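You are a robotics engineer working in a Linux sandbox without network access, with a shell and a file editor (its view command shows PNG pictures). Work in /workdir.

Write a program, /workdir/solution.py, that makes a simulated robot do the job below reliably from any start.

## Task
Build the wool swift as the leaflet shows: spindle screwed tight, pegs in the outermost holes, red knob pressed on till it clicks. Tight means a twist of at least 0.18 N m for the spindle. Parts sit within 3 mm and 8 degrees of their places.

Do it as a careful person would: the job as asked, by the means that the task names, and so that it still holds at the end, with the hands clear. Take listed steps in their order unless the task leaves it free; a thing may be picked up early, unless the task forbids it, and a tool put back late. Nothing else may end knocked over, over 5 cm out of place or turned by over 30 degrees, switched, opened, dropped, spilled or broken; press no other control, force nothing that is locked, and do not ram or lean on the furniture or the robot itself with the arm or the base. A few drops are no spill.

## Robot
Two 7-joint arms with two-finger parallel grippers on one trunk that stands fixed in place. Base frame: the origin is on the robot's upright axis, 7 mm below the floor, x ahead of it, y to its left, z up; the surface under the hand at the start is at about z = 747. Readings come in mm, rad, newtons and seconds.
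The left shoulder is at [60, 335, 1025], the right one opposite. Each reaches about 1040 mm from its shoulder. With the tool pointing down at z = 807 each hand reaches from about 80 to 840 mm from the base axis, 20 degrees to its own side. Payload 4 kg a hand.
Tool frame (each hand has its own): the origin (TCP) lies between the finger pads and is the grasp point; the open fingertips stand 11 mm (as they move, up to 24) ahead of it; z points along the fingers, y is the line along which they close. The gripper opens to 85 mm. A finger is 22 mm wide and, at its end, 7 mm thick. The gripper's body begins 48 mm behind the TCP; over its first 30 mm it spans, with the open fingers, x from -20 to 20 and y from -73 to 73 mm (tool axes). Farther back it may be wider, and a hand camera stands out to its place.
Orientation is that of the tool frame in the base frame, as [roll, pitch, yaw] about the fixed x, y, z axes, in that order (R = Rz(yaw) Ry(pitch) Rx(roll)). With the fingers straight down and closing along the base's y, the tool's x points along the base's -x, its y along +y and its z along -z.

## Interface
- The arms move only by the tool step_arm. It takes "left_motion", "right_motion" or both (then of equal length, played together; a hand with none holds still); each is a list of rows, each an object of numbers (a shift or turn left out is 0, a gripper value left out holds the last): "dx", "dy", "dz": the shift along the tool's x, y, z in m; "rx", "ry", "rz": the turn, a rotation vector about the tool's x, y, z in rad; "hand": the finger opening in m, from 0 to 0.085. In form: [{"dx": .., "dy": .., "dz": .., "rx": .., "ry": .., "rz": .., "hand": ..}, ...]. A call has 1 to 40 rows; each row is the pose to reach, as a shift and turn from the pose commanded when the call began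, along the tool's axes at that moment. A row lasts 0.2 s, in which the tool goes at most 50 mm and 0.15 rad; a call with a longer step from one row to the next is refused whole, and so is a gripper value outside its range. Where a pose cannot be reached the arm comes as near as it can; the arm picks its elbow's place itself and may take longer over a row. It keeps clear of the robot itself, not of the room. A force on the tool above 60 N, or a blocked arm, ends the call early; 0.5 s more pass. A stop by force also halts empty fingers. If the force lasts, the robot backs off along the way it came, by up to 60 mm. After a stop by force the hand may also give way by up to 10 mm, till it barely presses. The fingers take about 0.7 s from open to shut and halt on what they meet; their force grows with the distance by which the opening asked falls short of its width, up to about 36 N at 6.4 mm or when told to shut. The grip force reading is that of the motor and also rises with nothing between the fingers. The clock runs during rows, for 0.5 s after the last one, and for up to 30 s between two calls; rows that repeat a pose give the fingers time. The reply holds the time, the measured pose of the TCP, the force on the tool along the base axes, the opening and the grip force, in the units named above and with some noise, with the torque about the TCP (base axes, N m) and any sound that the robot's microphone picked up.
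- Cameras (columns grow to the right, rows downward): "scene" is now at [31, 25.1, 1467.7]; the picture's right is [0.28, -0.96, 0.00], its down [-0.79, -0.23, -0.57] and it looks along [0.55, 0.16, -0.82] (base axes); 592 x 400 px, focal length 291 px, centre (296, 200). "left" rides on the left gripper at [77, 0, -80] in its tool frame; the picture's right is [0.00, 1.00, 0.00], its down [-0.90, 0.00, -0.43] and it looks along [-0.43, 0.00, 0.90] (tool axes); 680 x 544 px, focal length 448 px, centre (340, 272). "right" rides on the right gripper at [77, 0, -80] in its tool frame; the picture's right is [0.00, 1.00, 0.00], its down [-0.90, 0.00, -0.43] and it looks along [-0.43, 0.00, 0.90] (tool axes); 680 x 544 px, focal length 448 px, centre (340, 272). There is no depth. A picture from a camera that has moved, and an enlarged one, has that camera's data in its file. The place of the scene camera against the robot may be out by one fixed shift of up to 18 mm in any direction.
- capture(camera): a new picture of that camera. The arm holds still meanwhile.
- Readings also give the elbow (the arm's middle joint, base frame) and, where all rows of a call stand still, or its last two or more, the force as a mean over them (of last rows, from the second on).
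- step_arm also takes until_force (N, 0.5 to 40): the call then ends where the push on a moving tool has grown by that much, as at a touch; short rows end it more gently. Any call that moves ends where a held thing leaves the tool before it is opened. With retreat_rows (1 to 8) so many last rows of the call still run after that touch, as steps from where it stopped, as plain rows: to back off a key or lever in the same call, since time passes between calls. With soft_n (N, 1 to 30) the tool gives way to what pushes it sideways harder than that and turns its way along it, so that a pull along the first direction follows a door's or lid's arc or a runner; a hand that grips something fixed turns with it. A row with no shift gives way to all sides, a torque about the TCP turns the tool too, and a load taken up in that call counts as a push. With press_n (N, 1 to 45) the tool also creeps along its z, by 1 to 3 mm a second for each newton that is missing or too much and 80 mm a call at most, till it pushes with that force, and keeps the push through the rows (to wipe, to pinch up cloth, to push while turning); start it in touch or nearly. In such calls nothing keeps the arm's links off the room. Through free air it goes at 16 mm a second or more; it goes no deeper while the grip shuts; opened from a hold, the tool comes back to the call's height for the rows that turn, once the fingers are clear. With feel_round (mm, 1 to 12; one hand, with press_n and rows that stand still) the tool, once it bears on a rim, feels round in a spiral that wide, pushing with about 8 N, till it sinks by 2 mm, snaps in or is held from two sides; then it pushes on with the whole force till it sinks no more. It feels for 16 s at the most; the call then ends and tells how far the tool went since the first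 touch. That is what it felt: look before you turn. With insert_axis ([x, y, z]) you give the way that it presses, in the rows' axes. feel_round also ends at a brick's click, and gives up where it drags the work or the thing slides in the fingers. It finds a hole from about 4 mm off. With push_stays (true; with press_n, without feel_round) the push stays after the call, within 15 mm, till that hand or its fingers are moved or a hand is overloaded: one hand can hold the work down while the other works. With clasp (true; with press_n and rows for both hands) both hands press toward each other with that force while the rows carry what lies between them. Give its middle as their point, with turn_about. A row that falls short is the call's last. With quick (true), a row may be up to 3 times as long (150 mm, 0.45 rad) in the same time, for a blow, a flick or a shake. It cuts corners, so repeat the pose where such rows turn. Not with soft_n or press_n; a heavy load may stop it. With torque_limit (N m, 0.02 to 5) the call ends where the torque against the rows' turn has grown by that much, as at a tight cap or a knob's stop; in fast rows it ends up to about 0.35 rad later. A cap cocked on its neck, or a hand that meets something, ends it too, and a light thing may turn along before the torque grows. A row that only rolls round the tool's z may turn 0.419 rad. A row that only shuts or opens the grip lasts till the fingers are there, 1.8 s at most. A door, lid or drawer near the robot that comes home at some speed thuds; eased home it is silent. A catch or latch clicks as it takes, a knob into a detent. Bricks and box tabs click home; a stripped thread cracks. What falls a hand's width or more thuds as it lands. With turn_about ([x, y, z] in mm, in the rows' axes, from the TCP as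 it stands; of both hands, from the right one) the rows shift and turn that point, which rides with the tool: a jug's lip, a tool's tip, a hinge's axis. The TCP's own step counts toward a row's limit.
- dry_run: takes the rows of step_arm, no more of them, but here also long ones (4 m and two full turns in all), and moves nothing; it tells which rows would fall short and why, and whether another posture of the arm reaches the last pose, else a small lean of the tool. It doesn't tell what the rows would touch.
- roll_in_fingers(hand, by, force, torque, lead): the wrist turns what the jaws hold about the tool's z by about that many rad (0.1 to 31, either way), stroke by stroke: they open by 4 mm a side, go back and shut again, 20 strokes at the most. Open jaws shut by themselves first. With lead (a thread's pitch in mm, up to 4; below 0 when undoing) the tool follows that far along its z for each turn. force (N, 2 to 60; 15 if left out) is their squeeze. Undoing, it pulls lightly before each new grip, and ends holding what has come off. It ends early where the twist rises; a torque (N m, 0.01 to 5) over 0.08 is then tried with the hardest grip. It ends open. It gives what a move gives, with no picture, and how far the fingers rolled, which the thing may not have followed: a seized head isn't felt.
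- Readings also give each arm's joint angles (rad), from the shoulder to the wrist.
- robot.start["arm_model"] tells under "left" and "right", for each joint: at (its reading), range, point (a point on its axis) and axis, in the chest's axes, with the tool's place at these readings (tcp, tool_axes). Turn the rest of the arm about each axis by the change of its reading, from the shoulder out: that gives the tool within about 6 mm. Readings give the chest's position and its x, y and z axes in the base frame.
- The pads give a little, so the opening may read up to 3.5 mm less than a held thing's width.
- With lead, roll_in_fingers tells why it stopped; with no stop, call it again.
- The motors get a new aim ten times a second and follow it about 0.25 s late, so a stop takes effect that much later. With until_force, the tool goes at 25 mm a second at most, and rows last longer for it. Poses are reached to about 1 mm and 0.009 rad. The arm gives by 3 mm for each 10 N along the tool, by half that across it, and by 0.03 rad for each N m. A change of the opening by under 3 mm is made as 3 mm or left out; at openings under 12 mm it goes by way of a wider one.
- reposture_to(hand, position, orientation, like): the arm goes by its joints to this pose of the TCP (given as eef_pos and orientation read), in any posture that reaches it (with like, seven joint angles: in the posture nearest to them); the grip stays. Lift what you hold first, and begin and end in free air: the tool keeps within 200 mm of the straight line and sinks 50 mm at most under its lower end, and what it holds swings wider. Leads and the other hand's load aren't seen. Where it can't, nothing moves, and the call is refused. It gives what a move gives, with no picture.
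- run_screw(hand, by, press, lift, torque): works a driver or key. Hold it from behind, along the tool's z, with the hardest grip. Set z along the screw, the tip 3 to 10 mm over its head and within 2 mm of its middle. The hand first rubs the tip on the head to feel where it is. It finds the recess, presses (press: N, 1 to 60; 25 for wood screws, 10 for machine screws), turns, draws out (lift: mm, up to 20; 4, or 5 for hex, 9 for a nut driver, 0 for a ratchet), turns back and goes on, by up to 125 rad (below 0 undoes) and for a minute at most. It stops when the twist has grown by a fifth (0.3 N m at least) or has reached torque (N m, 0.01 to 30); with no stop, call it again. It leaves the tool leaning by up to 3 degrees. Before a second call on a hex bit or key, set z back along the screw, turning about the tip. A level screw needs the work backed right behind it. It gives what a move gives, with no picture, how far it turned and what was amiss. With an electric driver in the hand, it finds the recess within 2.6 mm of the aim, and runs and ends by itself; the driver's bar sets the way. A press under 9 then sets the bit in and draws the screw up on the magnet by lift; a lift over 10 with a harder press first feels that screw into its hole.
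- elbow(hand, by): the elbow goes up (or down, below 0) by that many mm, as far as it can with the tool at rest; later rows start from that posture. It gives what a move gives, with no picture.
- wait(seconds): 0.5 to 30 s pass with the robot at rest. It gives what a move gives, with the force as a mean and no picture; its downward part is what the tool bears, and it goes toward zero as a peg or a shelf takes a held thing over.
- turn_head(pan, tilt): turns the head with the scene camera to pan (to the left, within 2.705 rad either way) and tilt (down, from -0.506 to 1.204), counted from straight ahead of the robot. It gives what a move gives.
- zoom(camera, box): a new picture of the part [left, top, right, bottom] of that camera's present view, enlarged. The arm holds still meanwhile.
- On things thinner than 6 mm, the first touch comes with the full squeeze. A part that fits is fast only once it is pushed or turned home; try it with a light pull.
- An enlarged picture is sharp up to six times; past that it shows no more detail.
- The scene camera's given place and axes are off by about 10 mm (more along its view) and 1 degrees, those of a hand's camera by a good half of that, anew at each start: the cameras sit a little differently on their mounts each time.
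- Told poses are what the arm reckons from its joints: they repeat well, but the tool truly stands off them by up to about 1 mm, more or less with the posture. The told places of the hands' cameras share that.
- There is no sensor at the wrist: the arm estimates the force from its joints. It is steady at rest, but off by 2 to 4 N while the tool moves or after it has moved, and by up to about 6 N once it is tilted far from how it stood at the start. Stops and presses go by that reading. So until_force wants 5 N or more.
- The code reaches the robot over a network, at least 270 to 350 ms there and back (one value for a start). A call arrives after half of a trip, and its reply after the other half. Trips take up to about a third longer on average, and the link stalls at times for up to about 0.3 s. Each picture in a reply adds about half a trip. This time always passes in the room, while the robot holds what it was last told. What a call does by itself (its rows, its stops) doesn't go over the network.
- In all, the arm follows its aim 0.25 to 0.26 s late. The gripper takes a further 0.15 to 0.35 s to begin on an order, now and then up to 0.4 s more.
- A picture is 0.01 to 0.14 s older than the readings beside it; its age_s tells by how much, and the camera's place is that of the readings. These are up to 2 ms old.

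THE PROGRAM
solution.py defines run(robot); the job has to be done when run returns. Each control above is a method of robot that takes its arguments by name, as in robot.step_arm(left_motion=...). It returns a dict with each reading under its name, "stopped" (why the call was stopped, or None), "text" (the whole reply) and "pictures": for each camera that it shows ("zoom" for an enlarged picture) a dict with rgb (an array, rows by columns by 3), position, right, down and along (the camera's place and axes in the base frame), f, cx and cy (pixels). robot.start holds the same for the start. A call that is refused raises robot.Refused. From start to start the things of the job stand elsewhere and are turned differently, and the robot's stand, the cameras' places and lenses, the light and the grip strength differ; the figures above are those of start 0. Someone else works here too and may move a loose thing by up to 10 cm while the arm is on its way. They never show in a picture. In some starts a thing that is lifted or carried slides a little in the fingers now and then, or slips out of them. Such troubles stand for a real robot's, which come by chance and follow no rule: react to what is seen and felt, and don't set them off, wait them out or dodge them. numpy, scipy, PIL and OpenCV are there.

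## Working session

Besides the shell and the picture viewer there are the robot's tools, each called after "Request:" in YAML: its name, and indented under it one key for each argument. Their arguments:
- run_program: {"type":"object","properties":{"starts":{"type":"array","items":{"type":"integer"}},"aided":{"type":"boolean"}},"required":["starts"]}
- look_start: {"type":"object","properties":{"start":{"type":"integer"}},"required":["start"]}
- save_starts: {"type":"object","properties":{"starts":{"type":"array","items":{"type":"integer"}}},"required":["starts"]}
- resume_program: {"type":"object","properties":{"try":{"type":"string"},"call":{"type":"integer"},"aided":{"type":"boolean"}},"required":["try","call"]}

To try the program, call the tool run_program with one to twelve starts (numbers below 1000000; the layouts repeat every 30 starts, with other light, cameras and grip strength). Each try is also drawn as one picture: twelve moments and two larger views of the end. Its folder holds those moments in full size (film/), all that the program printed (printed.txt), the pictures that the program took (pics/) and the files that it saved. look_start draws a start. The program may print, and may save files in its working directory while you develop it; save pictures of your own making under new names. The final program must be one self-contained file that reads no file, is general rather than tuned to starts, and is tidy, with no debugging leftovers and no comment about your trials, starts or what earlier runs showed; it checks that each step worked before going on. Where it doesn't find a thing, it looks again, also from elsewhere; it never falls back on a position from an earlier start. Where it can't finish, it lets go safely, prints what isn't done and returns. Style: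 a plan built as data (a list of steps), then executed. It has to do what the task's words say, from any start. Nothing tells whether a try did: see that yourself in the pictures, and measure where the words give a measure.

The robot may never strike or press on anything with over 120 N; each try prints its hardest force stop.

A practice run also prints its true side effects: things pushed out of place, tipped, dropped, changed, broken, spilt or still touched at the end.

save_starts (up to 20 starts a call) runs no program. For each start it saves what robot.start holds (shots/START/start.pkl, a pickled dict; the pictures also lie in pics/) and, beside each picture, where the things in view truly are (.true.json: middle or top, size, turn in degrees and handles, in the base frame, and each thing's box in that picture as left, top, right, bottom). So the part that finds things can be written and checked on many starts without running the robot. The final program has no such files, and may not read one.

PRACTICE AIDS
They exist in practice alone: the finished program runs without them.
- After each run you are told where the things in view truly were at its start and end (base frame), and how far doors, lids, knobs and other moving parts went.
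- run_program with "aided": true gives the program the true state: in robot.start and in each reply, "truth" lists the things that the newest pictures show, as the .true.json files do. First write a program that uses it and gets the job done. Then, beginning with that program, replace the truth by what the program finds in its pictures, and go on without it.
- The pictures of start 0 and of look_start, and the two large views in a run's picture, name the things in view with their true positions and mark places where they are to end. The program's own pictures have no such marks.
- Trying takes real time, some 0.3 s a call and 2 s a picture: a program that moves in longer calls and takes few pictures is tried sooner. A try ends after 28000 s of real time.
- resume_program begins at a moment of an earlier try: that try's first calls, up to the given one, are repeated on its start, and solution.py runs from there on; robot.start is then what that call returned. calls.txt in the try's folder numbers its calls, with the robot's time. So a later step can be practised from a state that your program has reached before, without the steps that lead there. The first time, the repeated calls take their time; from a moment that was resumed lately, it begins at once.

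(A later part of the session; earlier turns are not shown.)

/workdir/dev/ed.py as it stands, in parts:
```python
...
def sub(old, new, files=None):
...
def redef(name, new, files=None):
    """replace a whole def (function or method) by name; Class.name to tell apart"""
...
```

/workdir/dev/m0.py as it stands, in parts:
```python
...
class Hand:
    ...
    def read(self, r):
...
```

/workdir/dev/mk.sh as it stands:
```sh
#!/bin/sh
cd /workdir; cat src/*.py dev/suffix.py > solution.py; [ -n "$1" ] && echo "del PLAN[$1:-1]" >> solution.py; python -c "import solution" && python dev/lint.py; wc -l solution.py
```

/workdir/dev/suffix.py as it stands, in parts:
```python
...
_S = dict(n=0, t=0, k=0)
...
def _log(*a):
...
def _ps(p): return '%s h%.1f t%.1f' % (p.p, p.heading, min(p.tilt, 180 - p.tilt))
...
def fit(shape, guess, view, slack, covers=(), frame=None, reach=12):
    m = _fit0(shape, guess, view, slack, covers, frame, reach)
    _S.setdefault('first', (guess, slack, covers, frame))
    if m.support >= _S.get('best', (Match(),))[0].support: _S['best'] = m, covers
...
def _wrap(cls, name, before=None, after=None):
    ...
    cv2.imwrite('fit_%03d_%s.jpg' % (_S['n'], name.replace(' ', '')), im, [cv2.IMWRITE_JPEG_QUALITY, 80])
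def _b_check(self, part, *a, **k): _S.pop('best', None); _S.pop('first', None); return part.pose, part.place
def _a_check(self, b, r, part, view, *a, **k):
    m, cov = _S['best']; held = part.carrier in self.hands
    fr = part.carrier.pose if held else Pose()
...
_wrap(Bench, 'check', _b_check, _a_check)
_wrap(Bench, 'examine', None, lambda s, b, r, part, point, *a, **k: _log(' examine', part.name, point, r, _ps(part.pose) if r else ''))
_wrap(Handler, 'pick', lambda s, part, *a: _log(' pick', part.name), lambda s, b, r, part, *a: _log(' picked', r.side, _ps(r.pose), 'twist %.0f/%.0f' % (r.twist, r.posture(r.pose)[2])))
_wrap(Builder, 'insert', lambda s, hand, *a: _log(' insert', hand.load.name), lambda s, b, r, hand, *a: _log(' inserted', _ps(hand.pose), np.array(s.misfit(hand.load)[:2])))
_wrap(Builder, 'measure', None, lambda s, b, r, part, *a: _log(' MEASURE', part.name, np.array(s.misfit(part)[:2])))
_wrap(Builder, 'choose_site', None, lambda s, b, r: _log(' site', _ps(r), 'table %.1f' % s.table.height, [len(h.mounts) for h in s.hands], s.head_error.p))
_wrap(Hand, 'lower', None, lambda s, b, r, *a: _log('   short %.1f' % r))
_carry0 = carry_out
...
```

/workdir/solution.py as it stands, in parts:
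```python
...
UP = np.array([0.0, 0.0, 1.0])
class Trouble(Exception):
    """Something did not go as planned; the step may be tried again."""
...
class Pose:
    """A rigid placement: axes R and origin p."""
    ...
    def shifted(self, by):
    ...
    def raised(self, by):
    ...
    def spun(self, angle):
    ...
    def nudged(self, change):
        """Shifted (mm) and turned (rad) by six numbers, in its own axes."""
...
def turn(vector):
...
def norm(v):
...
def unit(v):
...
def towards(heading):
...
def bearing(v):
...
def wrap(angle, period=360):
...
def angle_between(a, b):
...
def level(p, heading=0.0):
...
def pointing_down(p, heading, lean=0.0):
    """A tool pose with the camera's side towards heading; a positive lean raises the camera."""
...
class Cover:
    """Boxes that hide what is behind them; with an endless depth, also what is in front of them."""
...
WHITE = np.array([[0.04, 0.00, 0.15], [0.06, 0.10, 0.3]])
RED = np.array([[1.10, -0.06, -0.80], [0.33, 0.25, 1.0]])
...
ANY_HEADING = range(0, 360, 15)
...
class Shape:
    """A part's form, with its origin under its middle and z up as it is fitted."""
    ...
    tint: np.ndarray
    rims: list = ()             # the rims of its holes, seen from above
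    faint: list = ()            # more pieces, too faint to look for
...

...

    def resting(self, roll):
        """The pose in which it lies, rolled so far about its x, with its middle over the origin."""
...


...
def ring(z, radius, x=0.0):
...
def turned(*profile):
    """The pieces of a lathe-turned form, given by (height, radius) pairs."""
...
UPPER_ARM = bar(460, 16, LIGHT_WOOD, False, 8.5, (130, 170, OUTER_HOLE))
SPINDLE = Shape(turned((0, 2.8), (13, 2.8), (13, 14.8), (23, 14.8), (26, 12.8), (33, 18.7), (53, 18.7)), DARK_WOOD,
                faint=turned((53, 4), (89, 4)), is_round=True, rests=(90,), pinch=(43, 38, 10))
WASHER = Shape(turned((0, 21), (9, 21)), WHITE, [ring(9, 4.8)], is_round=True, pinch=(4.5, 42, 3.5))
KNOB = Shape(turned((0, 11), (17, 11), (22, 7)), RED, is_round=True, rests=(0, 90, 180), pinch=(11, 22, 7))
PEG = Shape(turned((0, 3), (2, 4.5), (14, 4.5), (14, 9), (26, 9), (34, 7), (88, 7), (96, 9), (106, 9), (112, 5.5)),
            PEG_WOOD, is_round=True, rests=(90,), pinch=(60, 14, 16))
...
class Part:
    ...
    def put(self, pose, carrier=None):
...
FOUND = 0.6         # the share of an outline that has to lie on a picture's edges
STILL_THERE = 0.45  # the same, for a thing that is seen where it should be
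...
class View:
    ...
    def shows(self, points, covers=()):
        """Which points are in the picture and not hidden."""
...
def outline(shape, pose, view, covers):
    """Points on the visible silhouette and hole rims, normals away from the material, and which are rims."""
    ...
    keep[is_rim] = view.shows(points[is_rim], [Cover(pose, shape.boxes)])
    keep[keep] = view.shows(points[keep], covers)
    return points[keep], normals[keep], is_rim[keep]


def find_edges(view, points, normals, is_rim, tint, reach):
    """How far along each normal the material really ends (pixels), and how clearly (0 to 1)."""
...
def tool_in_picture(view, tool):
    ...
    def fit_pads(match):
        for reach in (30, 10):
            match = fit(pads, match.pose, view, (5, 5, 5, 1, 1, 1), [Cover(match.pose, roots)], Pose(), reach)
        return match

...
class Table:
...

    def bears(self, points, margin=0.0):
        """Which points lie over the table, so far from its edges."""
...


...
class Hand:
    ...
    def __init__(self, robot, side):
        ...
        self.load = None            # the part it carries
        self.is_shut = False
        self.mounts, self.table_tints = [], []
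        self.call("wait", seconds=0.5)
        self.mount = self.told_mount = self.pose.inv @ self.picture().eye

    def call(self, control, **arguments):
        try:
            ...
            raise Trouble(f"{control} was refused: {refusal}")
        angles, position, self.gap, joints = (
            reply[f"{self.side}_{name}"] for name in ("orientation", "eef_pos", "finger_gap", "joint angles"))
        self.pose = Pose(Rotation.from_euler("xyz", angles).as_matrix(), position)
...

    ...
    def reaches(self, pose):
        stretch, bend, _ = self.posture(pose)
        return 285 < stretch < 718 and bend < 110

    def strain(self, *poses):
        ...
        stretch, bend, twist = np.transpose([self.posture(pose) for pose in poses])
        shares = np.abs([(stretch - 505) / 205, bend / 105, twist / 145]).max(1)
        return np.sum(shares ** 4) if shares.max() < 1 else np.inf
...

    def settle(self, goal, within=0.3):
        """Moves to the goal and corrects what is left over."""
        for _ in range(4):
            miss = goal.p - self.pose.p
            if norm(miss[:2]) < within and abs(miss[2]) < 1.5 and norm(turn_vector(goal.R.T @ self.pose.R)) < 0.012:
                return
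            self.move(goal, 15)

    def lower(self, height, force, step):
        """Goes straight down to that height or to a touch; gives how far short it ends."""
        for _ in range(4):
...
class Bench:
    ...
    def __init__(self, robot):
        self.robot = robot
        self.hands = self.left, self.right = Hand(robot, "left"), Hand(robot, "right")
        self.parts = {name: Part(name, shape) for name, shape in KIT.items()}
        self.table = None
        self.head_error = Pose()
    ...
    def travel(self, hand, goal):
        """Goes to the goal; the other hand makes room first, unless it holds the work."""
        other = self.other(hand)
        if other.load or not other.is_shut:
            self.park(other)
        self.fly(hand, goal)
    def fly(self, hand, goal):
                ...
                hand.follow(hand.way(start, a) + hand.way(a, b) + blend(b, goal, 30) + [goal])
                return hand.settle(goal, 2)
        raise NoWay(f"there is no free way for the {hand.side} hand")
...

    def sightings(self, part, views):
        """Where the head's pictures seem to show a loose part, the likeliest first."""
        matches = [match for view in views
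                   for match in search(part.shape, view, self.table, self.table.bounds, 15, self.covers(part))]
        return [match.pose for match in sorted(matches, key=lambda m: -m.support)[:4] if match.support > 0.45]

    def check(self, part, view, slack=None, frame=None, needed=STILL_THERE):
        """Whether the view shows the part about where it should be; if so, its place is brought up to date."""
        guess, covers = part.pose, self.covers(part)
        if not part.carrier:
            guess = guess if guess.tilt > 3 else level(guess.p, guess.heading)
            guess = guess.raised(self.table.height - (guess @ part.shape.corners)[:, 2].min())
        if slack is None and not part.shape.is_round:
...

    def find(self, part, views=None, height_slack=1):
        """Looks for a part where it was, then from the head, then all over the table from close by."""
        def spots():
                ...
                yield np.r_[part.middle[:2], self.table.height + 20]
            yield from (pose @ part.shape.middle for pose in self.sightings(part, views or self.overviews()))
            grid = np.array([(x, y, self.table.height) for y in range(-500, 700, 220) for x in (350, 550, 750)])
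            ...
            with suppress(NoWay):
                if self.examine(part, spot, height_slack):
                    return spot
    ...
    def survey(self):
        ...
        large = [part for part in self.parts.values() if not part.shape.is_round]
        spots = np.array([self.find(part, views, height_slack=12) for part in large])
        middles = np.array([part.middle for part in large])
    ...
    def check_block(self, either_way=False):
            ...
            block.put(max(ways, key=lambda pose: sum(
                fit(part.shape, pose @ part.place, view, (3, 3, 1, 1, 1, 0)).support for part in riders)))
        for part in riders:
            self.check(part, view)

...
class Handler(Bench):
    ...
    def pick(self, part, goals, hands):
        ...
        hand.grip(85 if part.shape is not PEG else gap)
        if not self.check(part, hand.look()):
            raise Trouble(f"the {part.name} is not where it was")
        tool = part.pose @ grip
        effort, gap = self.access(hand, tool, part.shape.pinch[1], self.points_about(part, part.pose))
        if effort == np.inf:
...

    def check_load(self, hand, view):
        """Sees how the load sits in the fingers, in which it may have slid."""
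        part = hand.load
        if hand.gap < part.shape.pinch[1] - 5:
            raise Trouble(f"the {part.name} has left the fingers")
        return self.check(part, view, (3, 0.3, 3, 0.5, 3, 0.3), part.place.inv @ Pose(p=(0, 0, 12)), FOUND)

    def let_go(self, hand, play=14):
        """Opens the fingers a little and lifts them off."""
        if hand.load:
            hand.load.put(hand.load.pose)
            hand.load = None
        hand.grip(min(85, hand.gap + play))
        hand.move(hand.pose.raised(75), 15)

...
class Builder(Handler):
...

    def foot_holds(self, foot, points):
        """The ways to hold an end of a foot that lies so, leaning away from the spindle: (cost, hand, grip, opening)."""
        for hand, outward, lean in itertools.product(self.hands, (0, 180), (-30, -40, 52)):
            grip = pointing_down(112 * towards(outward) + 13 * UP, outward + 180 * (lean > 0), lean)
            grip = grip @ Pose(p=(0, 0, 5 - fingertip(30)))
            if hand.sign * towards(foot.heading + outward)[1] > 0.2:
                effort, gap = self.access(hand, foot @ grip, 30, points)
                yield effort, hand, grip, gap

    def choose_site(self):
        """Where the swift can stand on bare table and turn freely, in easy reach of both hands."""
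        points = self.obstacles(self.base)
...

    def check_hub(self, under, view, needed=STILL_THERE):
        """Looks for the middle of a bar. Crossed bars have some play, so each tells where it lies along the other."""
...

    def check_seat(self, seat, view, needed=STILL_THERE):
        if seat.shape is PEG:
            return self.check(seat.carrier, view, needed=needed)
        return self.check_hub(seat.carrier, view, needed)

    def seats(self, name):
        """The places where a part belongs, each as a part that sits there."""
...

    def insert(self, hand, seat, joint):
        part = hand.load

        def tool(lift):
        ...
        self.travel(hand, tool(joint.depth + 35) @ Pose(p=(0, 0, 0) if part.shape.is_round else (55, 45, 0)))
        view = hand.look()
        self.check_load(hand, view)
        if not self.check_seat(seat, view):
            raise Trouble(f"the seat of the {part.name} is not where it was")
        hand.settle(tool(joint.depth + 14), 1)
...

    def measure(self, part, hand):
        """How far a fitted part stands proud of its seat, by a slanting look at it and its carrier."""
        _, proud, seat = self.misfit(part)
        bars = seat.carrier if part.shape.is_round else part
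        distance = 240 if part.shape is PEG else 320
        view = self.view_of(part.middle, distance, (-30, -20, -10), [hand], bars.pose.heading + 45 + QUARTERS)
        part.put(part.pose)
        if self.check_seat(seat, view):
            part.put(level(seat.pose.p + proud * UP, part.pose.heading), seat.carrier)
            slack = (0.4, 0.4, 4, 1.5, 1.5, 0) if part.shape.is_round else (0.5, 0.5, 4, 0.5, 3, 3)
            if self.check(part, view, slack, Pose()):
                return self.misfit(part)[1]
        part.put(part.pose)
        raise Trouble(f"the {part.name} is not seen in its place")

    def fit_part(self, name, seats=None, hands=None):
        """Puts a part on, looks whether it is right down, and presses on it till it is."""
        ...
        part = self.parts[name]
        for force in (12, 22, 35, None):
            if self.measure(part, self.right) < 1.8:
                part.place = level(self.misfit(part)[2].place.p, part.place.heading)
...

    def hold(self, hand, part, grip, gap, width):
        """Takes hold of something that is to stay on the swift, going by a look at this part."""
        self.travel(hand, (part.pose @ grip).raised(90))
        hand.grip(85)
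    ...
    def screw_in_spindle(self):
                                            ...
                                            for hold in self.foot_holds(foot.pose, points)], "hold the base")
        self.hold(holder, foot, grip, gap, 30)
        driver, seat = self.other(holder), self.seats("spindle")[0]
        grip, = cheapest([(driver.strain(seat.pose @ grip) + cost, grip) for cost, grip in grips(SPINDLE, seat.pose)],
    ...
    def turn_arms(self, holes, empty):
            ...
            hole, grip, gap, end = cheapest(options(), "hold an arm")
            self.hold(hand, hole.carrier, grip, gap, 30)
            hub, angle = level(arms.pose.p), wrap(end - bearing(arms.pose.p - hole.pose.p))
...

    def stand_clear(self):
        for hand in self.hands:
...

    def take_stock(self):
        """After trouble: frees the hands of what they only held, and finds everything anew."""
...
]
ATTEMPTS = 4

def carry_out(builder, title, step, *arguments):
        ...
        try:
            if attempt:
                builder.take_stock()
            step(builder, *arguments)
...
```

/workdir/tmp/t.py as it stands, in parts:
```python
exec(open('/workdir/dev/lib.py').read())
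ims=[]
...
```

View /workdir/tmp/m.png

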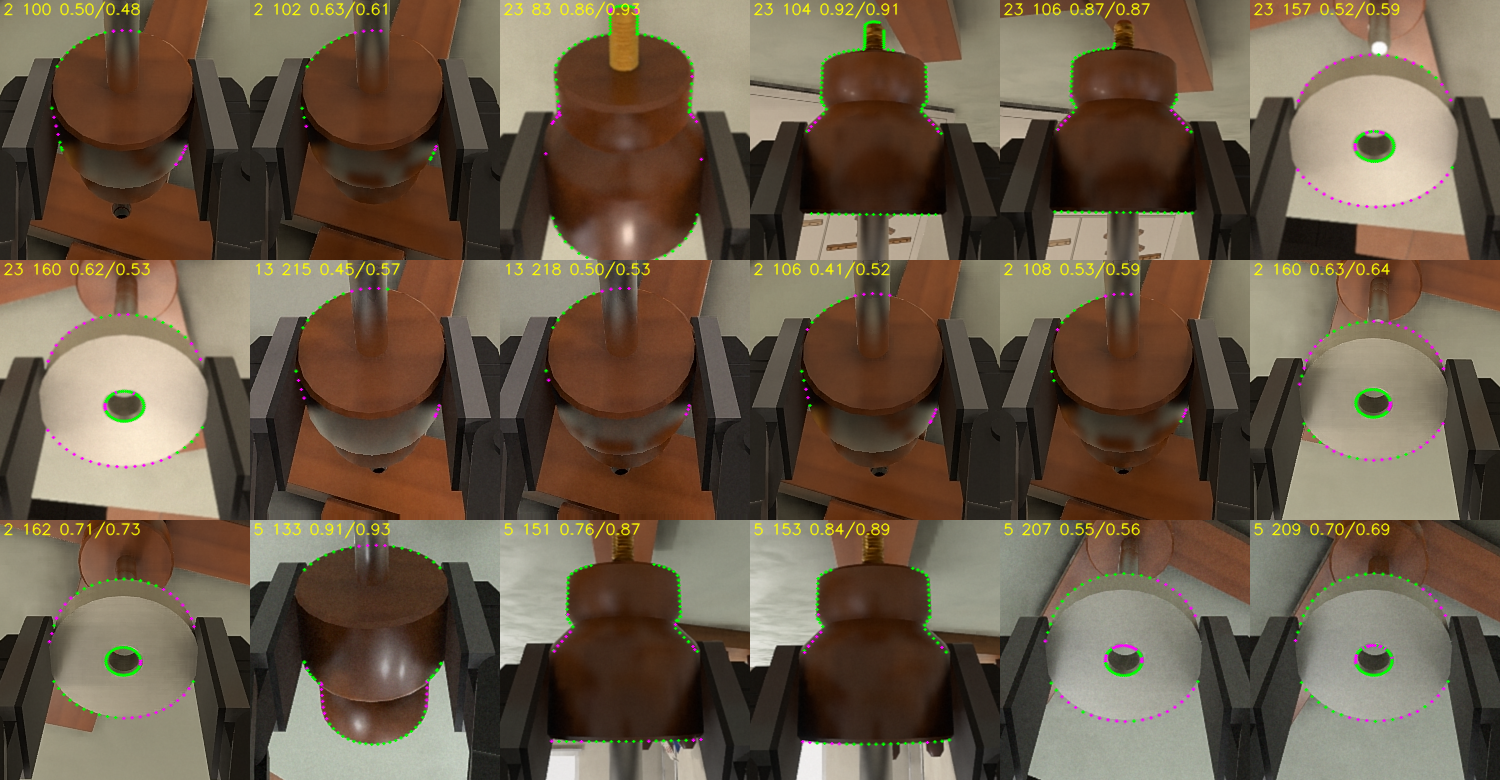

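```bash
cd /workdir && cat > tmp/e.py <<'EOF'
import sys; sys.path.insert(0,'/workdir/dev')
from ed import *
sub('turned((0, 21), (9, 21)), WHITE, [ring(9, 4.8)]','turned((0, 21.2), (9, 21.2)), WHITE, [ring(9, 4.25)]')
sub('(26, 12.8), (33, 18.7)','(26, 13), (31.5, 18.7)')
sub('''KNOB = Shape(turned((0, 11), (17, 11), (22, 7)), RED, is_round=True, rests=(0, 90, 180), pinch=(11, 22, 7))''',
'''KNOB = Shape(turned((0, 11.2), (17, 11.2), (22, 7.3)), RED, [ring(0, 4.2)],
             is_round=True, rests=(0, 90, 180), pinch=(11, 22, 7))''')
sub('# the rims of its holes, seen from above','# the rims of its holes')
sub('''    keep[keep] = view.shows(points[keep], covers)
''','''    keep[keep] = view.shows(points[keep], [*covers, Cover(pose, shape.boxes[len(shape.pieces):], np.inf)])
''')
redef('levers','''
def compare(shape, pose, view, covers, frame, reach):
    """How far the picture's edges lie off the outline, how clear they are, and how the outline would move
    (pixels) if the shape were nudged in the frame's axes or looked a little fatter."""
    points, normals, is_rim = outline(shape, pose, view, covers)
    if len(points) < 16:
        return None
    local = view.eye.inv @ points
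    depth = local[:, 2:]
    pull = view.f / depth * np.c_[normals, -np.sum(normals * local[:, :2] / depth, 1)] @ view.eye.R.T @ frame.R
    fatter = np.hypot(1 if shape.is_round else 0.2, 0.2 * view.f / depth)
    slopes = np.c_[pull, np.cross(frame.inv @ points, pull), fatter]
    return *find_edges(view, points, normals, is_rim, shape.tint, reach), slopes
''')
redef('fit','''
def fit(shape, guess, views, slack, covers=(), frame=None, reach=12):
    """Moves a shape from the guess till its outline lies on the edges in the pictures.

    slack tells how far it may be off along and about the axes of the frame, which is given in the shape's own.
    """
    frame = frame or guess.inv @ level(guess @ shape.middle, guess.heading)
    spread = np.r_[slack[:3], np.radians(slack[3:]), 1]
    state = np.zeros(7)
    for reach in [max(3, round(reach * 0.7 ** k)) for k in (0, 0, 1, 2, 3, 4, 6, 8)] + [2]:
        pose = guess @ frame.nudged((state * spread)[:6]) @ frame.inv
        found = [compare(shape, pose, view, covers, pose @ frame, reach) for view in views]
        if None in found or min(clarity.mean() for _, clarity, _ in found) < 0.1:
            return Match(guess)
        offsets, clarity, slopes = map(np.concatenate, zip(*found))
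        offsets -= state[6] * slopes[:, 6]
        step, scaled = np.zeros(7), slopes * spread
        for scale in np.maximum(1.0, reach / np.array([1, 1.5, 2, 3])):
            weighed = scaled.T * clarity / (1 + ((offsets - scaled @ step) / scale) ** 2) ** 2 / max(reach, 3)
            step = np.linalg.solve(weighed @ scaled + np.eye(7), weighed @ offsets - state)
        state += step
    agrees = (abs(offsets) < 1.6) & (clarity > 0.25)
    shares = [part.mean() for part in np.split(agrees, np.cumsum([len(each[0]) for each in found[:-1]], dtype=int))]
    # A bar's long edges agree wherever it is slid along them, so a loose x or y needs support of its own.
    ways = unit(slopes[:, :2])[:, spread[:2] > 1] ** 2
    return Match(pose, min([*shares, *(0.15 + agrees @ ways / (ways.sum(0) + 3))]))
''')
sub('fit(pads, match.pose, view,','fit(pads, match.pose, [view],')
sub('''    def bears(self''','''    def settled(self, shape, pose):
        """The pose, made to lie right on the table if it nearly does."""
        flat = level(pose.p, pose.heading) if pose.tilt < 4 else pose
        gap = (flat @ shape.corners)[:, 2].min() - self.height
        return flat.raised(-gap) if gap < 3 else pose

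    def bears(self''')
redef('search','''
def search(shape, view, table, bounds, covers):
    """Matches of a loose part that lies somewhere on the table in this picture, the best first."""
    matches = []
    for roll in shape.rests:
        rest = shape.resting(roll)
        slack = (8, 8, 1, 6 if roll == 90 else 0, 0, 15) if shape.is_round else (8, 8, 15, 0, 0, 4)
        for place in likely_places(shape, rest, view, table, bounds, covers):
            for guess in [place.spun(end) @ rest for end in ((0, 180) if roll == 90 else (0,))]:
                match = fit(shape, guess, [view], slack, covers)
                if shape.notch_up is None or shape.notch_up == shows_notch(view, shape, match.pose):
                    matches.append(match)
    return sorted(matches, key=lambda match: -match.support)


def triangulate(shape, sightings, views, covers):
    """The best match in two views of a part that was sighted in the first, and may lie or lean on something."""
    def matches(rise, pitch):
        for pose in sightings:
            middle = pose @ shape.middle
            ray, across = views[0].eye.p - middle, pose.x if shape.is_round else pose.y
            guess = Pose(turn(np.radians(pitch) * across), middle + rise / ray[2] * ray) @ pose.shifted(-middle)
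            yield fit(shape, guess, views, (8, 8, 8, 8 if shape.is_round else 3, 8, 10), covers)

    steep = 25 if shape.is_round else 8
    return best_match(best_match(matches(rise, pitch), enough=1)
                      for pitch in (0, steep, -steep) for rise in (0, 10, -10, 20, 30, 45))
''')
# ---- hand
sub('''        self.is_shut = False
        self.mounts''','''        self.is_shut = False
        self.partner = None         # the other hand
        self.mounts''')
sub('''    def call(self, control''','''    holds_work = property(lambda self: self.is_shut and not self.load)

    def call(self, control''')
sub('''        angles, position, self.gap, joints = (
            reply[f"{self.side}_{name}"] for name in ("orientation", "eef_pos", "finger_gap", "joint angles"))''',
'''        angles, position, self.gap, joints, self.elbow = (
            reply[f"{self.side}_{name}"] for name in ("orientation", "eef_pos", "finger_gap", "joint angles", "elbow"))''')
redef('Hand.posture','''
    def wrist_and_elbow(self, pose):
        """Where they are at this pose of the tool, with the elbow up."""
        wrist = pose.p - WRIST_LINK * pose.z
        stretch, along = norm(wrist - self.shoulder), unit(wrist - self.shoulder)
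        share = np.clip((stretch ** 2 + UPPER_LINK ** 2 - FORE_LINK ** 2) / (2 * stretch), -UPPER_LINK, UPPER_LINK)
        upward = unit(UP - along[2] * along)
        return wrist, self.shoulder + share * along + np.sqrt(UPPER_LINK ** 2 - share ** 2) * upward

    def posture(self, pose):
        """The arm's stretch from shoulder to wrist, and the wrist's bend and twist."""
        wrist, elbow = self.wrist_and_elbow(pose)
        return norm(wrist - self.shoulder), angle_between(wrist - elbow, pose.z), bearing((wrist - elbow) @ pose.R)

    def bones(self, pose):
        """Points along the middle of the arm, from the palm to the shoulder."""
        chain = np.array([pose @ (25, 0, -100), *self.wrist_and_elbow(pose), self.shoulder])
        return np.linspace(chain[:-1], chain[1:], 7).reshape(-1, 3)

    def crowding(self, pose, partner_pose=None):
        """How near the arm comes to the other one, where that holds the work; 1 is too near."""
        if not (partner_pose or self.partner.holds_work):
            return 0.0
        return 155 / norm(self.bones(pose)[:, None] - self.partner.bones(partner_pose or self.partner.pose)).min()
''')
sub('return 285 < stretch < 718 and bend < 110','return 285 < stretch < 718 and bend < 110 and self.crowding(pose) < 1.05')
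sub('''[(stretch - 505) / 205, bend / 105, twist / 145]).max(1)''','''[(stretch - 505) / 205, bend / 105, twist / 145, list(map(self.crowding, poses))]).max(1)''')
sub('''    def settle(self, goal''','''    def raise_elbow(self):
        if norm(self.elbow - self.wrist_and_elbow(self.pose)[1]) > 35:
            self.call("elbow", hand=self.side, by=200)

    def settle(self, goal''')
# ---- bench
redef('Bench.other','')
sub('''Hand(robot, "right")
''','''Hand(robot, "right")
        self.left.partner, self.right.partner = self.right, self.left
''')
sub('''        other = self.other(hand)
        if other.load or not other.is_shut:
            self.park(other)''','''        if not hand.partner.holds_work:
            self.park(hand.partner)''')
sub('self.other(holder)','holder.partner')
sub('''                return hand.settle(goal, 2)''','''                hand.raise_elbow()
                return hand.settle(goal, 2)''')
redef('view_of','''
    def view_of(self, point, distance, leans=(15, 30, 45), hands=None, dislike=lambda eye: 0):
        """A picture of the point from a hand's camera."""
        points = self.obstacles()

        def options():
            for hand, heading, lean in itertools.product(hands or self.hands, ANY_HEADING, leans):
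                pose = pointing_down((0, 0, 0), heading, lean)
                pose = pose.shifted(point - pose @ hand.mount @ (0, -0.17 * distance, distance))
                cost = (hand.strain(pose) + abs(lean - leans[0]) / 30 + dislike(pose @ hand.mount) + 5 * bool(hand.load)
                        + (norm(pose.p - hand.pose.p) + abs(wrap(heading - hand.pose.heading))) / 400)
                if cost < np.inf and self.is_free(hand, pose, points):
                    yield cost, hand, pose

        hand, pose = cheapest(options(), "look there")
        self.travel(hand, pose)
        if not hand.load:
            hand.grip(85)
        return hand.look()
''')
redef('sightings','''
    def sightings(self, part, views):
        """Spots where the head's pictures seem to show a loose part, the likeliest first."""
        matches = [match for view in views
                   for match in search(part.shape, view, self.table, self.table.bounds, self.covers(part))]
        spots = []
        for match in sorted(matches, key=lambda match: -match.support):
            spot = match.pose @ part.shape.middle
            if match.support > 0.4 and all(norm(spot - other) > 40 for other in spots):
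                spots.append(spot)
        return spots[:4]
''')
redef('Bench.check','''
    def check(self, part, view, slack=None, frame=None, needed=STILL_THERE, moves=None):
        """Whether the view shows the part where it should be, or else clearly after one of the moves;
        if so, its place is brought up to date."""
        shape, covers = part.shape, self.covers(part)
        guess = part.pose if part.carrier else self.table.settled(shape, part.pose)
        if slack is None and not shape.is_round:
            slack = (4, 4, 0.5, 0, 0, 4)
        elif slack is None and guess.tilt > 30:
            slack = (3, 3, 0.5, 4, 0, 8)
        elif slack is None and shape is PEG:
            # It may lean in its hole, and its lower half mirrors the block too well to be seen.
            slack, frame = (1, 1, 0.5, 5, 5, 0), Pose(p=(0, 0, 8))
            covers.append(Cover(guess, np.array([[(-60, -60, 49), (60, 60, 50)]])))
        slack = np.array(slack or (3, 3, 0.5, 0, 0, 0))
        match = fit(shape, guess, [view], 0.4 * slack, covers, frame)
        if match.support < 0.85:
            moves = moves or [Pose(p=shift) for shift in nearby(slack)]
            moved = best_match(fit(shape, guess @ move, [view], slack, covers, frame) for move in moves)
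            if moved.support > max(FOUND, match.support + 0.12):
                match = moved
        if match.support >= needed:
            part.put(match.pose, part.carrier)
        return match.support >= needed
''')
redef('examine','''
    def examine(self, part, point):
        """Whether close looks from two sides find the part at or near the point."""
        shape, covers = part.shape, self.covers(part)
        distance = 280 if shape.is_round else 350
        view = self.view_of(point, distance)
        if part.place and self.check(part, view, needed=0.85):
            return True
        sightings = [m.pose for m in search(shape, view, self.table, (point - 320, point + 320), covers)[:4]]
        if sightings and norm((sightings[0] @ shape.middle - point)[:2]) > 60:
            point = sightings[0] @ shape.middle
        elif not (sightings or part.place):
            return False
        views = [view, self.view_of(point, distance, dislike=lambda eye: abs(norm(eye.p - view.eye.p) - 150) / 30)]
        match = triangulate(shape, sightings, views, covers)
        if part.place:
            # It may have dropped straight down, into a hole or onto a pin.
            drops = np.arange(0, part.pose.p[2] - self.table.height, 10)
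            match = best_match([match, *(fit(shape, part.pose.raised(-drop), views, (4,) * 6, covers) for drop in drops)])
        if match.support >= FOUND:
            part.put(match.pose)
        return match.support >= FOUND
''')
sub('def find(self, part, views=None, height_slack=1):','def find(self, part, views=None):')
sub('yield from (pose @ part.shape.middle for pose in self.sightings(part, views or self.overviews()))','yield from self.sightings(part, views or self.overviews())')
sub('self.examine(part, spot, height_slack)','self.examine(part, spot)')
sub('self.find(part, views, height_slack=12)','self.find(part, views)')
sub('pose @ part.place, view, (3, 3, 1, 1, 1, 0))','pose @ part.place, [view], (3, 3, 1, 1, 1, 0))')
sub('''        for part in riders:
            self.check(part, view)''','''        for part in [part for part in riders if not self.check(part, view)]:
            if not self.check(part, self.view_of(part.middle, 280, dislike=lambda eye: eye.z @ view.eye.z * 5)):
                part.put(part.pose)
                self.find(part)''')
# ---- handling
redef('check_load','''
    def check_load(self, hand, view):
        """Whether it is seen how the load sits in the fingers, in which it may have slid or swung."""
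        part = hand.load
        if hand.gap < part.shape.pinch[1] - 8:
            raise Trouble(f"the {part.name} has left the fingers")
        pinch = part.place.inv @ Pose(p=(0, 0, 12))
        along, across = np.eye(3)[[2, 0] if part.shape.is_round else [0, 2]]
        across, length = np.cross(along, pinch.y), part.shape.size @ along
        slides = sorted(np.arange(-(length // 21), length // 21 + 1) * 7, key=abs)
        moves = [Pose(p=side * across) @ pinch.nudged((0, 0, 0, 0, swung, 0)) @ pinch.inv @ Pose(p=slide * along)
                 for side, swung in ((0, 0), (5, 0), (-5, 0), (0, 0.15), (0, -0.15)) for slide in slides]
        return self.check(part, view, (3, 0.3, 3, 0.5, 3, 0.5), pinch, moves=moves)
''')
sub('''        along, across = np.eye(3)[[2, 0] if part.shape.is_round else [0, 2]]
''','''        along = UP if part.shape.is_round else towards(0)
''')
redef('take','''
    def resting_places(self, part):
        rest = part.shape.resting(90 if 90 in part.shape.rests else 0)
        return [level(spot, heading) @ rest for spot in self.free_spots(part) for heading in range(0, 360, 45)]

    def take(self, part, goals, hands):
        """Gets a part into a hand, ready for one of the goals; one that lies awkwardly is first laid down anew."""
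        hand = part.carrier if part.carrier in self.hands else None
        if hand and self.best_goal(hand, part, part.place.inv, goals)[0] < np.inf:
            return hand
        if not hand:
            with suppress(NoWay):
                return self.pick(part, goals, hands)
        stops = self.resting_places(part)
        costs = [min((way[0] for way in self.transfers(part, stop, goals, hands)), default=np.inf) for stop in stops]
        stops = [stop for stop, cost in zip(stops, costs) if cost < min(costs) + 1]
        self.lay_down(hand or self.pick(part, stops, [h for h in self.hands if not h.is_shut]), stops)
        return self.pick(part, goals, hands)
''')
# ---- build
redef('foot_holds','''
    def foot_holds(self, foot, points):
        """The ways to hold the end of a foot, leaning away from the other hand: (cost, hand, grip, opening)."""
        for hand, outward, lean in itertools.product(self.hands, (0, 180), (-30, -40, -50, 52)):
            grip = pointing_down(112 * towards(outward) + 13 * UP, outward + 180 * (lean > 0), lean)
            grip = grip @ Pose(p=(0, 0, 5 - fingertip(30)))
            crowding = hand.crowding(foot @ grip, pointing_down(foot.p + 100 * UP, foot.heading + outward + 180))
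            if hand.sign * towards(foot.heading + outward)[1] > 0.2 and crowding < 0.95:
                effort, gap = self.access(hand, foot @ grip, 30, points)
                yield effort + 2 * crowding ** 4, hand, grip, gap
''')
redef('check_hub','''
    def check_bars(self, bars, view, needed=STILL_THERE):
        """Looks for a bar of the swift, or for two crossed ones; as they have some play, each is seen by itself."""
        for bar in bars:
            slack = (4 if len(bars) == 1 else 0, 4, 1, 0, 2 if "arm" in bar.name else 0, 4)
            if not self.check(bar, view, slack, needed=needed):
                return False
            if bar.name in MATES.values():
                bar.carrier.place, bar.place = bar.carrier.place @ Pose(p=bar.place.p), Pose(bar.place.R)
        return True
''')
redef('check_seat','''
    def check_seat(self, seat, view, needed=STILL_THERE):
        mate = self.parts.get(MATES.get(seat.carrier.name))
        is_hub = seat.shape is not PEG and mate.carrier is seat.carrier
        return self.check_bars([seat.carrier, mate] if is_hub else [seat.carrier], view, needed)
''')
sub('''        if not self.check(part, hand.look()):
            raise Trouble(f"the {part.name} is not where it was")
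        hand.grip(gap)
        self.close_on(hand, part.pose @ grip, width)''','''        if not self.check_bars([bar], hand.look()):
            raise Trouble(f"the {bar.name} is not where it was")
        hand.grip(gap)
        self.close_on(hand, bar.pose @ grip, bar.shape.pinch[1])''')
sub('''    def hold(self, hand, part, grip, gap, width):
        """Takes hold of something that is to stay on the swift, going by a look at this part."""
        self.travel(hand, (part.pose @ grip).raised(90))''','''    def hold(self, hand, bar, grip, gap):
        """Takes hold of a bar that is to stay on the swift."""
        self.travel(hand, (bar.pose @ grip).raised(90))''')
sub('foot, grip, gap, 30)','foot, grip, gap)'); sub('hole.carrier, grip, gap, 30)','hole.carrier, grip, gap)')
redef('mount','''
    def is_on(self, part):
        """Whether a part is on its seat, though perhaps not right down; if so, it moves with its carrier from now."""
        aside, proud, seat = self.misfit(part)
        if part.carrier in self.hands or aside > 4 or not -8 < proud < JOINTS[part.name].depth - 3:
            return False
        part.put(part.pose, seat.carrier)
        return True

    def mount(self, name, seats=None, hands=None):
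        """Takes a part to the handiest of its seats and leaves it there."""
        part, seats = self.parts[name], seats or self.seats(name)
        if not self.is_on(part):
            goals = [seat.pose for seat in seats]
            hand = self.take(part, goals, hands or self.hands)
            seat = seats[cheapest([self.best_goal(hand, part, part.place.inv, goals)], f"fit the {name}")[0]]
            self.insert(hand, seat, JOINTS[name])
            self.let_go(hand)
            part.put(seat.pose, seat.carrier)
''')
sub('''    def insert(self, hand, seat, joint):
''','''    def insert(self, hand, seat, joint):
        """Lines the load up over its seat by eye, and lowers it there by feel."""
''')
sub('''        view = hand.look()
        self.check_load(hand, view)
        if not self.check_seat(seat, view):''','''        view = hand.look()
        if not (self.check_load(hand, view) or part.shape.is_round):
            raise Trouble(f"it is not clear how the {part.name} sits in the fingers")
        if not self.check_seat(seat, view):''')
redef('measure','''
    def measure(self, part, hand):
        """How far a fitted part stands proud of its seat, by a slanting look at it and its carrier."""
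        _, proud, seat = self.misfit(part)
        aslant = (seat.carrier if part.shape.is_round else part).pose.heading + 45
        view = self.view_of(part.middle, 240 if part.shape is PEG else 320, (-30, -20, -10, 0), [hand],
                            lambda eye: abs(wrap(eye.heading - aslant, 90)) / 15)
        part.put(part.pose)
        if self.check_seat(seat, view):
            part.put(level(seat.pose.p + proud * UP, part.pose.heading), seat.carrier)
            slack = (0.6, 0.6, 5, 3, 3, 0) if part.shape.is_round else (0.6, 0.6, 5, 0.5, 3, 4)
            if self.check(part, view, slack, Pose(), STILL_THERE if part.shape.is_round else 0.7):
                return self.misfit(part)[1]
        part.put(part.pose)
        raise Trouble(f"the {part.name} is not seen in its place")
''')
sub('''        for force in (12, 22, 35, None):
            if self.measure(part, self.right) < 1.8:''','''        for allowed, force in ((1.5, 12), (1.8, 22), (2.2, 35), (3, None)):
            if self.measure(part, self.right) < allowed:''')
sub('''        for _ in range(4):
            reply = driver.call("roll_in_fingers", hand=driver.side, by=18, force=15, torque=TIGHT, lead=1.0)
            if reply["stopped"]:
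                break
        for hand in (driver, holder):
            self.let_go(hand)
        spindle.put(seat.pose.raised(-THREAD), self.base)
        if self.measure(spindle, driver) > 2 - THREAD or "rose to the torque" not in reply["text"]:''','''        for _ in range(4):
            reply = driver.call("roll_in_fingers", hand=driver.side, by=18, force=15, torque=TIGHT, lead=1.0)
            if reply["stopped"]:
                break
        for hand in (driver, holder):
            self.let_go(hand)
        spindle.put(seat.pose.raised(-THREAD), self.base)
        if self.measure(spindle, driver) > 3 - THREAD or "rose to the torque" not in reply["text"]:''')
redef('stand_clear','''
    def free_hands(self, keep_load=False):
        """Lets go of what is only held or has slipped away, and lays down what is carried unless it is to be kept."""
        for hand in self.hands:
            hand.call("wait", seconds=0.5)
            if hand.load and hand.gap > 3:
                hand.move(hand.pose.raised(45), 10)
        for hand in self.hands:
            if hand.is_shut and not (hand.load and hand.gap > 3):
                self.let_go(hand)
        for hand in self.hands:
            if hand.load and not keep_load:
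                self.lay_down(hand, self.resting_places(hand.load))

    def stand_clear(self):
        self.free_hands()
        for hand in self.hands:
            self.park(hand)
''')
redef('take_stock','''
    def take_stock(self, keep_load):
        """After trouble: frees the hands and finds everything anew, first what was lost in mid-air."""
        self.free_hands(keep_load)
        loose = [part for part in self.others(None) if not part.carrier]
        for part in sorted(loose, key=lambda part: -part.skin[:, 2].min()):
            self.find(part)
        for part in loose:
            if part.name in JOINTS:
                self.is_on(part)
        self.check_block()
''')
sub('''            if attempt:
                builder.take_stock()''','''            if attempt and step is not Builder.survey:
                builder.take_stock(keep_load=attempt % 2)''')
sub('ATTEMPTS = 4','ATTEMPTS = 6')
t=open('/workdir/dev/suffix.py').read()
t=t.replace("    m, cov = _S['best']; held","    m, cov = _S['best']; m = Match(part.pose, max([x.support for x in _S['all'] if norm(x.pose.p - part.pose.p) < 1e-3])) if r else m; held")
t=t.replace("_S.pop('best', None); _S.pop","_S['all'] = []; _S.pop('best', None); _S.pop")
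t=t.replace("    _S.setdefault('first'","    _S.setdefault('all', []).append(m)\n    _S.setdefault('first'")
t=t.replace("_wrap(Handler, 'pick', lambda s, part, *a: _log(' pick', part.name), lambda s, b, r, part, *a: _log(' picked', r.side, _ps(r.pose), 'twist %.0f/%.0f' % (r.twist, r.posture(r.pose)[2])))",
"""_wrap(Handler, 'pick', lambda s, part, *a: _log(' pick', part.name), lambda s, b, r, part, *a: _log(' picked', r.side, _ps(r.pose), 'twist %.0f/%.0f' % (r.twist, r.posture(r.pose)[2])))
def _true(part):
    T = [t for t in _S.get('truth', []) if part.name.rstrip(' 1234').split()[-1] in t['name']]
    t = min(T, key=lambda t: norm(part.middle - t['centre']), default=None) if part.place else None
    return 'ERR %s yaw %.0f tilt %.0f' % (part.middle - t['centre'], t['yaw'], t['tilt']) if t else ''""")
t=t.replace("_ps(part.pose) if r else ''))","_ps(part.pose) if r else '', _true(part)))")
open('/workdir/dev/suffix.py','w').write(t)
EOF
python tmp/e.py && sh dev/mk.sh && echo "ATTEMPTS = 3" >> solution.py
```

```text
long 875
1521 solution.py
```

Request:
run_program:
  starts: [2,8,13]
  aided: true

```text
start 2: the program ran to its end; ended at 130 s after 66 calls; force stops 0; side effects: swift base is still touched; picture: runs/022_start2/film.png
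truly, at the start (base frame, mm): swift base middle [556.0, 1.0, 741.0], turned 79.0 degrees; cross foot middle [450.0, 122.0, 741.0], turned -87.0 degrees; thick washer middle [514.0, -332.0, 757.0], turned 167.0 degrees; swift arm middle [674.0, 11.0, 740.0], turned 86.0 degrees; swift arm middle [696.0, 312.0, 740.0], turned -16.0 degrees; skein peg middle [450.0, -251.0, 794.0], turned 167.0 degrees; skein peg middle [499.0, -262.0, 794.0], turned 167.0 degrees; skein peg middle [548.0, -273.0, 794.0], turned 167.0 degrees; skein peg middle [597.0, -284.0, 794.0], turned 167.0 degrees; spindle middle [617.0, -467.0, 751.0], turned 120.0 degrees; red knob middle [579.0, -347.0, 763.0], turned -103.0 degrees; drilled block middle [516.0, -301.0, 745.0], turned -103.0 degrees; leaflet middle [847.0, -22.0, 865.0], turned -97.0 degrees
truly, at the end (base frame, mm): swift base middle [515.0, -15.0, 775.0], turned 105.0 degrees; cross foot middle [450.0, 122.0, 741.0], turned -87.0 degrees; thick washer middle [514.0, -332.0, 757.0], turned 167.0 degrees; swift arm middle [674.0, 11.0, 740.0], turned 86.0 degrees; swift arm middle [696.0, 312.0, 740.0], turned -16.0 degrees; skein peg middle [450.0, -251.0, 794.0], turned 167.0 degrees; skein peg middle [499.0, -262.0, 794.0], turned 167.0 degrees; skein peg middle [548.0, -273.0, 794.0], turned 167.0 degrees; skein peg middle [597.0, -284.0, 794.0], turned 167.0 degrees; spindle middle [617.0, -467.0, 751.0], turned 120.0 degrees; red knob middle [579.0, -347.0, 763.0], turned -103.0 degrees; drilled block middle [516.0, -301.0, 745.0], turned -103.0 degrees; leaflet middle [847.0, -22.0, 865.0], turned -97.0 degrees
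"solution.py", line 1034, in check_load
    return self.check(part, view, (3, 0.3, 3, 0.5, 3, 0.5), pinch, moves=moves)
           ~~~~~~~~~~^^^^^^^^^^^^^^^^^^^^^^^^^^^^^^^^^^^^^^^^^^^^^^^^^^^^^^^^^^
  File "solution.py", line 1470, in g
    if after: after(self, b, r, *a, **k)
              ~~~~~^^^^^^^^^^^^^^^^^^^^^
  File "solution.py", line 1483, in _a_check
    m, cov = _S['best']; m = Match(part.pose, max([x.support for x in _S['all'] if norm(x.pose.p - part.pose.p) < 1e-3])) if r else m; held = part.carrier in self.hands
                                              ~~~^^^^^^^^^^^^^^^^^^^^^^^^^^^^^^^^^^^^^^^^^^^^^^^^^^^^^^^^^^^^^^^^^^^^^^^
ValueError: max() iterable argument is empty

start 8: the program ran to its end; ended at 179 s after 85 calls; force stops 0; side effects: swift base is still touched; picture: runs/022_start8/film.png
truly, at the start (base frame, mm): swift base middle [485.0, -110.0, 752.0], turned 7.0 degrees; cross foot middle [438.0, 86.0, 752.0], turned 42.0 degrees; thick washer middle [523.0, -386.0, 768.0], turned -172.0 degrees; swift arm middle [628.0, 272.0, 751.0], turned 6.0 degrees; swift arm middle [548.0, 378.0, 751.0], turned -8.0 degrees; skein peg middle [434.0, -333.0, 805.0], turned -172.0 degrees; skein peg middle [484.0, -326.0, 805.0], turned -172.0 degrees; skein peg middle [533.0, -318.0, 805.0], turned -172.0 degrees; skein peg middle [583.0, -311.0, 805.0], turned -172.0 degrees; spindle middle [273.0, -163.0, 762.0], turned 130.0 degrees; red knob middle [589.0, -376.0, 774.0], turned -82.0 degrees; drilled block middle [514.0, -357.0, 756.0], turned -82.0 degrees; wool ball middle [744.0, -551.0, 773.0], turned -133.0 degrees
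truly, at the end (base frame, mm): swift base middle [484.0, -75.0, 786.0], turned 0.0 degrees; cross foot middle [438.0, 86.0, 752.0], turned 42.0 degrees; thick washer middle [523.0, -386.0, 768.0], turned -172.0 degrees; swift arm middle [628.0, 272.0, 751.0], turned 6.0 degrees; swift arm middle [548.0, 378.0, 751.0], turned -8.0 degrees; skein peg middle [434.0, -333.0, 805.0], turned -172.0 degrees; skein peg middle [484.0, -326.0, 805.0], turned -172.0 degrees; skein peg middle [533.0, -318.0, 805.0], turned -172.0 degrees; skein peg middle [583.0, -311.0, 805.0], turned -172.0 degrees; spindle middle [273.0, -163.0, 762.0], turned 130.0 degrees; red knob middle [589.0, -376.0, 774.0], turned -82.0 degrees; drilled block middle [514.0, -357.0, 756.0], turned -82.0 degrees; leaflet middle [798.0, -134.0, 876.0], turned -91.0 degrees
"solution.py", line 1034, in check_load
    return self.check(part, view, (3, 0.3, 3, 0.5, 3, 0.5), pinch, moves=moves)
           ~~~~~~~~~~^^^^^^^^^^^^^^^^^^^^^^^^^^^^^^^^^^^^^^^^^^^^^^^^^^^^^^^^^^
  File "solution.py", line 1470, in g
    if after: after(self, b, r, *a, **k)
              ~~~~~^^^^^^^^^^^^^^^^^^^^^
  File "solution.py", line 1483, in _a_check
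    m, cov = _S['best']; m = Match(part.pose, max([x.support for x in _S['all'] if norm(x.pose.p - part.pose.p) < 1e-3])) if r else m; held = part.carrier in self.hands
                                              ~~~^^^^^^^^^^^^^^^^^^^^^^^^^^^^^^^^^^^^^^^^^^^^^^^^^^^^^^^^^^^^^^^^^^^^^^^
ValueError: max() iterable argument is empty

start 13: the program ran to its end; ended at 163 s after 76 calls; force stops 0; side effects: swift base is still touched; picture: runs/022_start13/film.png
truly, at the start (base frame, mm): swift base middle [482.0, 123.0, 748.0], turned 78.0 degrees; cross foot middle [709.0, 254.0, 748.0], turned -12.0 degrees; thick washer middle [575.0, -356.0, 764.0], turned -153.0 degrees; swift arm middle [600.0, 440.0, 747.0], turned 176.0 degrees; swift arm middle [575.0, 360.0, 747.0], turned 4.0 degrees; skein peg middle [474.0, -333.0, 801.0], turned -153.0 degrees; skein peg middle [519.0, -311.0, 801.0], turned -153.0 degrees; skein peg middle [564.0, -289.0, 801.0], turned -153.0 degrees; skein peg middle [609.0, -266.0, 801.0], turned -153.0 degrees; spindle middle [537.0, -126.0, 758.0], turned 121.0 degrees; red knob middle [635.0, -326.0, 770.0], turned -63.0 degrees; drilled block middle [557.0, -331.0, 752.0], turned -63.0 degrees; leaflet middle [811.0, -49.0, 872.0], turned -77.0 degrees
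truly, at the end (base frame, mm): swift base middle [440.0, 90.0, 783.0], turned 136.0 degrees; cross foot middle [709.0, 254.0, 748.0], turned -12.0 degrees; thick washer middle [575.0, -356.0, 764.0], turned -153.0 degrees; swift arm middle [600.0, 440.0, 747.0], turned 176.0 degrees; swift arm middle [575.0, 360.0, 747.0], turned 4.0 degrees; skein peg middle [474.0, -333.0, 801.0], turned -153.0 degrees; skein peg middle [519.0, -311.0, 801.0], turned -153.0 degrees; skein peg middle [564.0, -289.0, 801.0], turned -153.0 degrees; skein peg middle [609.0, -266.0, 801.0], turned -153.0 degrees; spindle middle [537.0, -126.0, 758.0], turned 121.0 degrees; red knob middle [635.0, -326.0, 770.0], turned -63.0 degrees; drilled block middle [557.0, -331.0, 752.0], turned -63.0 degrees; leaflet middle [811.0, -49.0, 872.0], turned -77.0 degrees
"solution.py", line 1034, in check_load
    return self.check(part, view, (3, 0.3, 3, 0.5, 3, 0.5), pinch, moves=moves)
           ~~~~~~~~~~^^^^^^^^^^^^^^^^^^^^^^^^^^^^^^^^^^^^^^^^^^^^^^^^^^^^^^^^^^
  File "solution.py", line 1470, in g
    if after: after(self, b, r, *a, **k)
              ~~~~~^^^^^^^^^^^^^^^^^^^^^
  File "solution.py", line 1483, in _a_check
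    m, cov = _S['best']; m = Match(part.pose, max([x.support for x in _S['all'] if norm(x.pose.p - part.pose.p) < 1e-3])) if r else m; held = part.carrier in self.hands
                                              ~~~^^^^^^^^^^^^^^^^^^^^^^^^^^^^^^^^^^^^^^^^^^^^^^^^^^^^^^^^^^^^^^^^^^^^^^^
ValueError: max() iterable argument is empty
```

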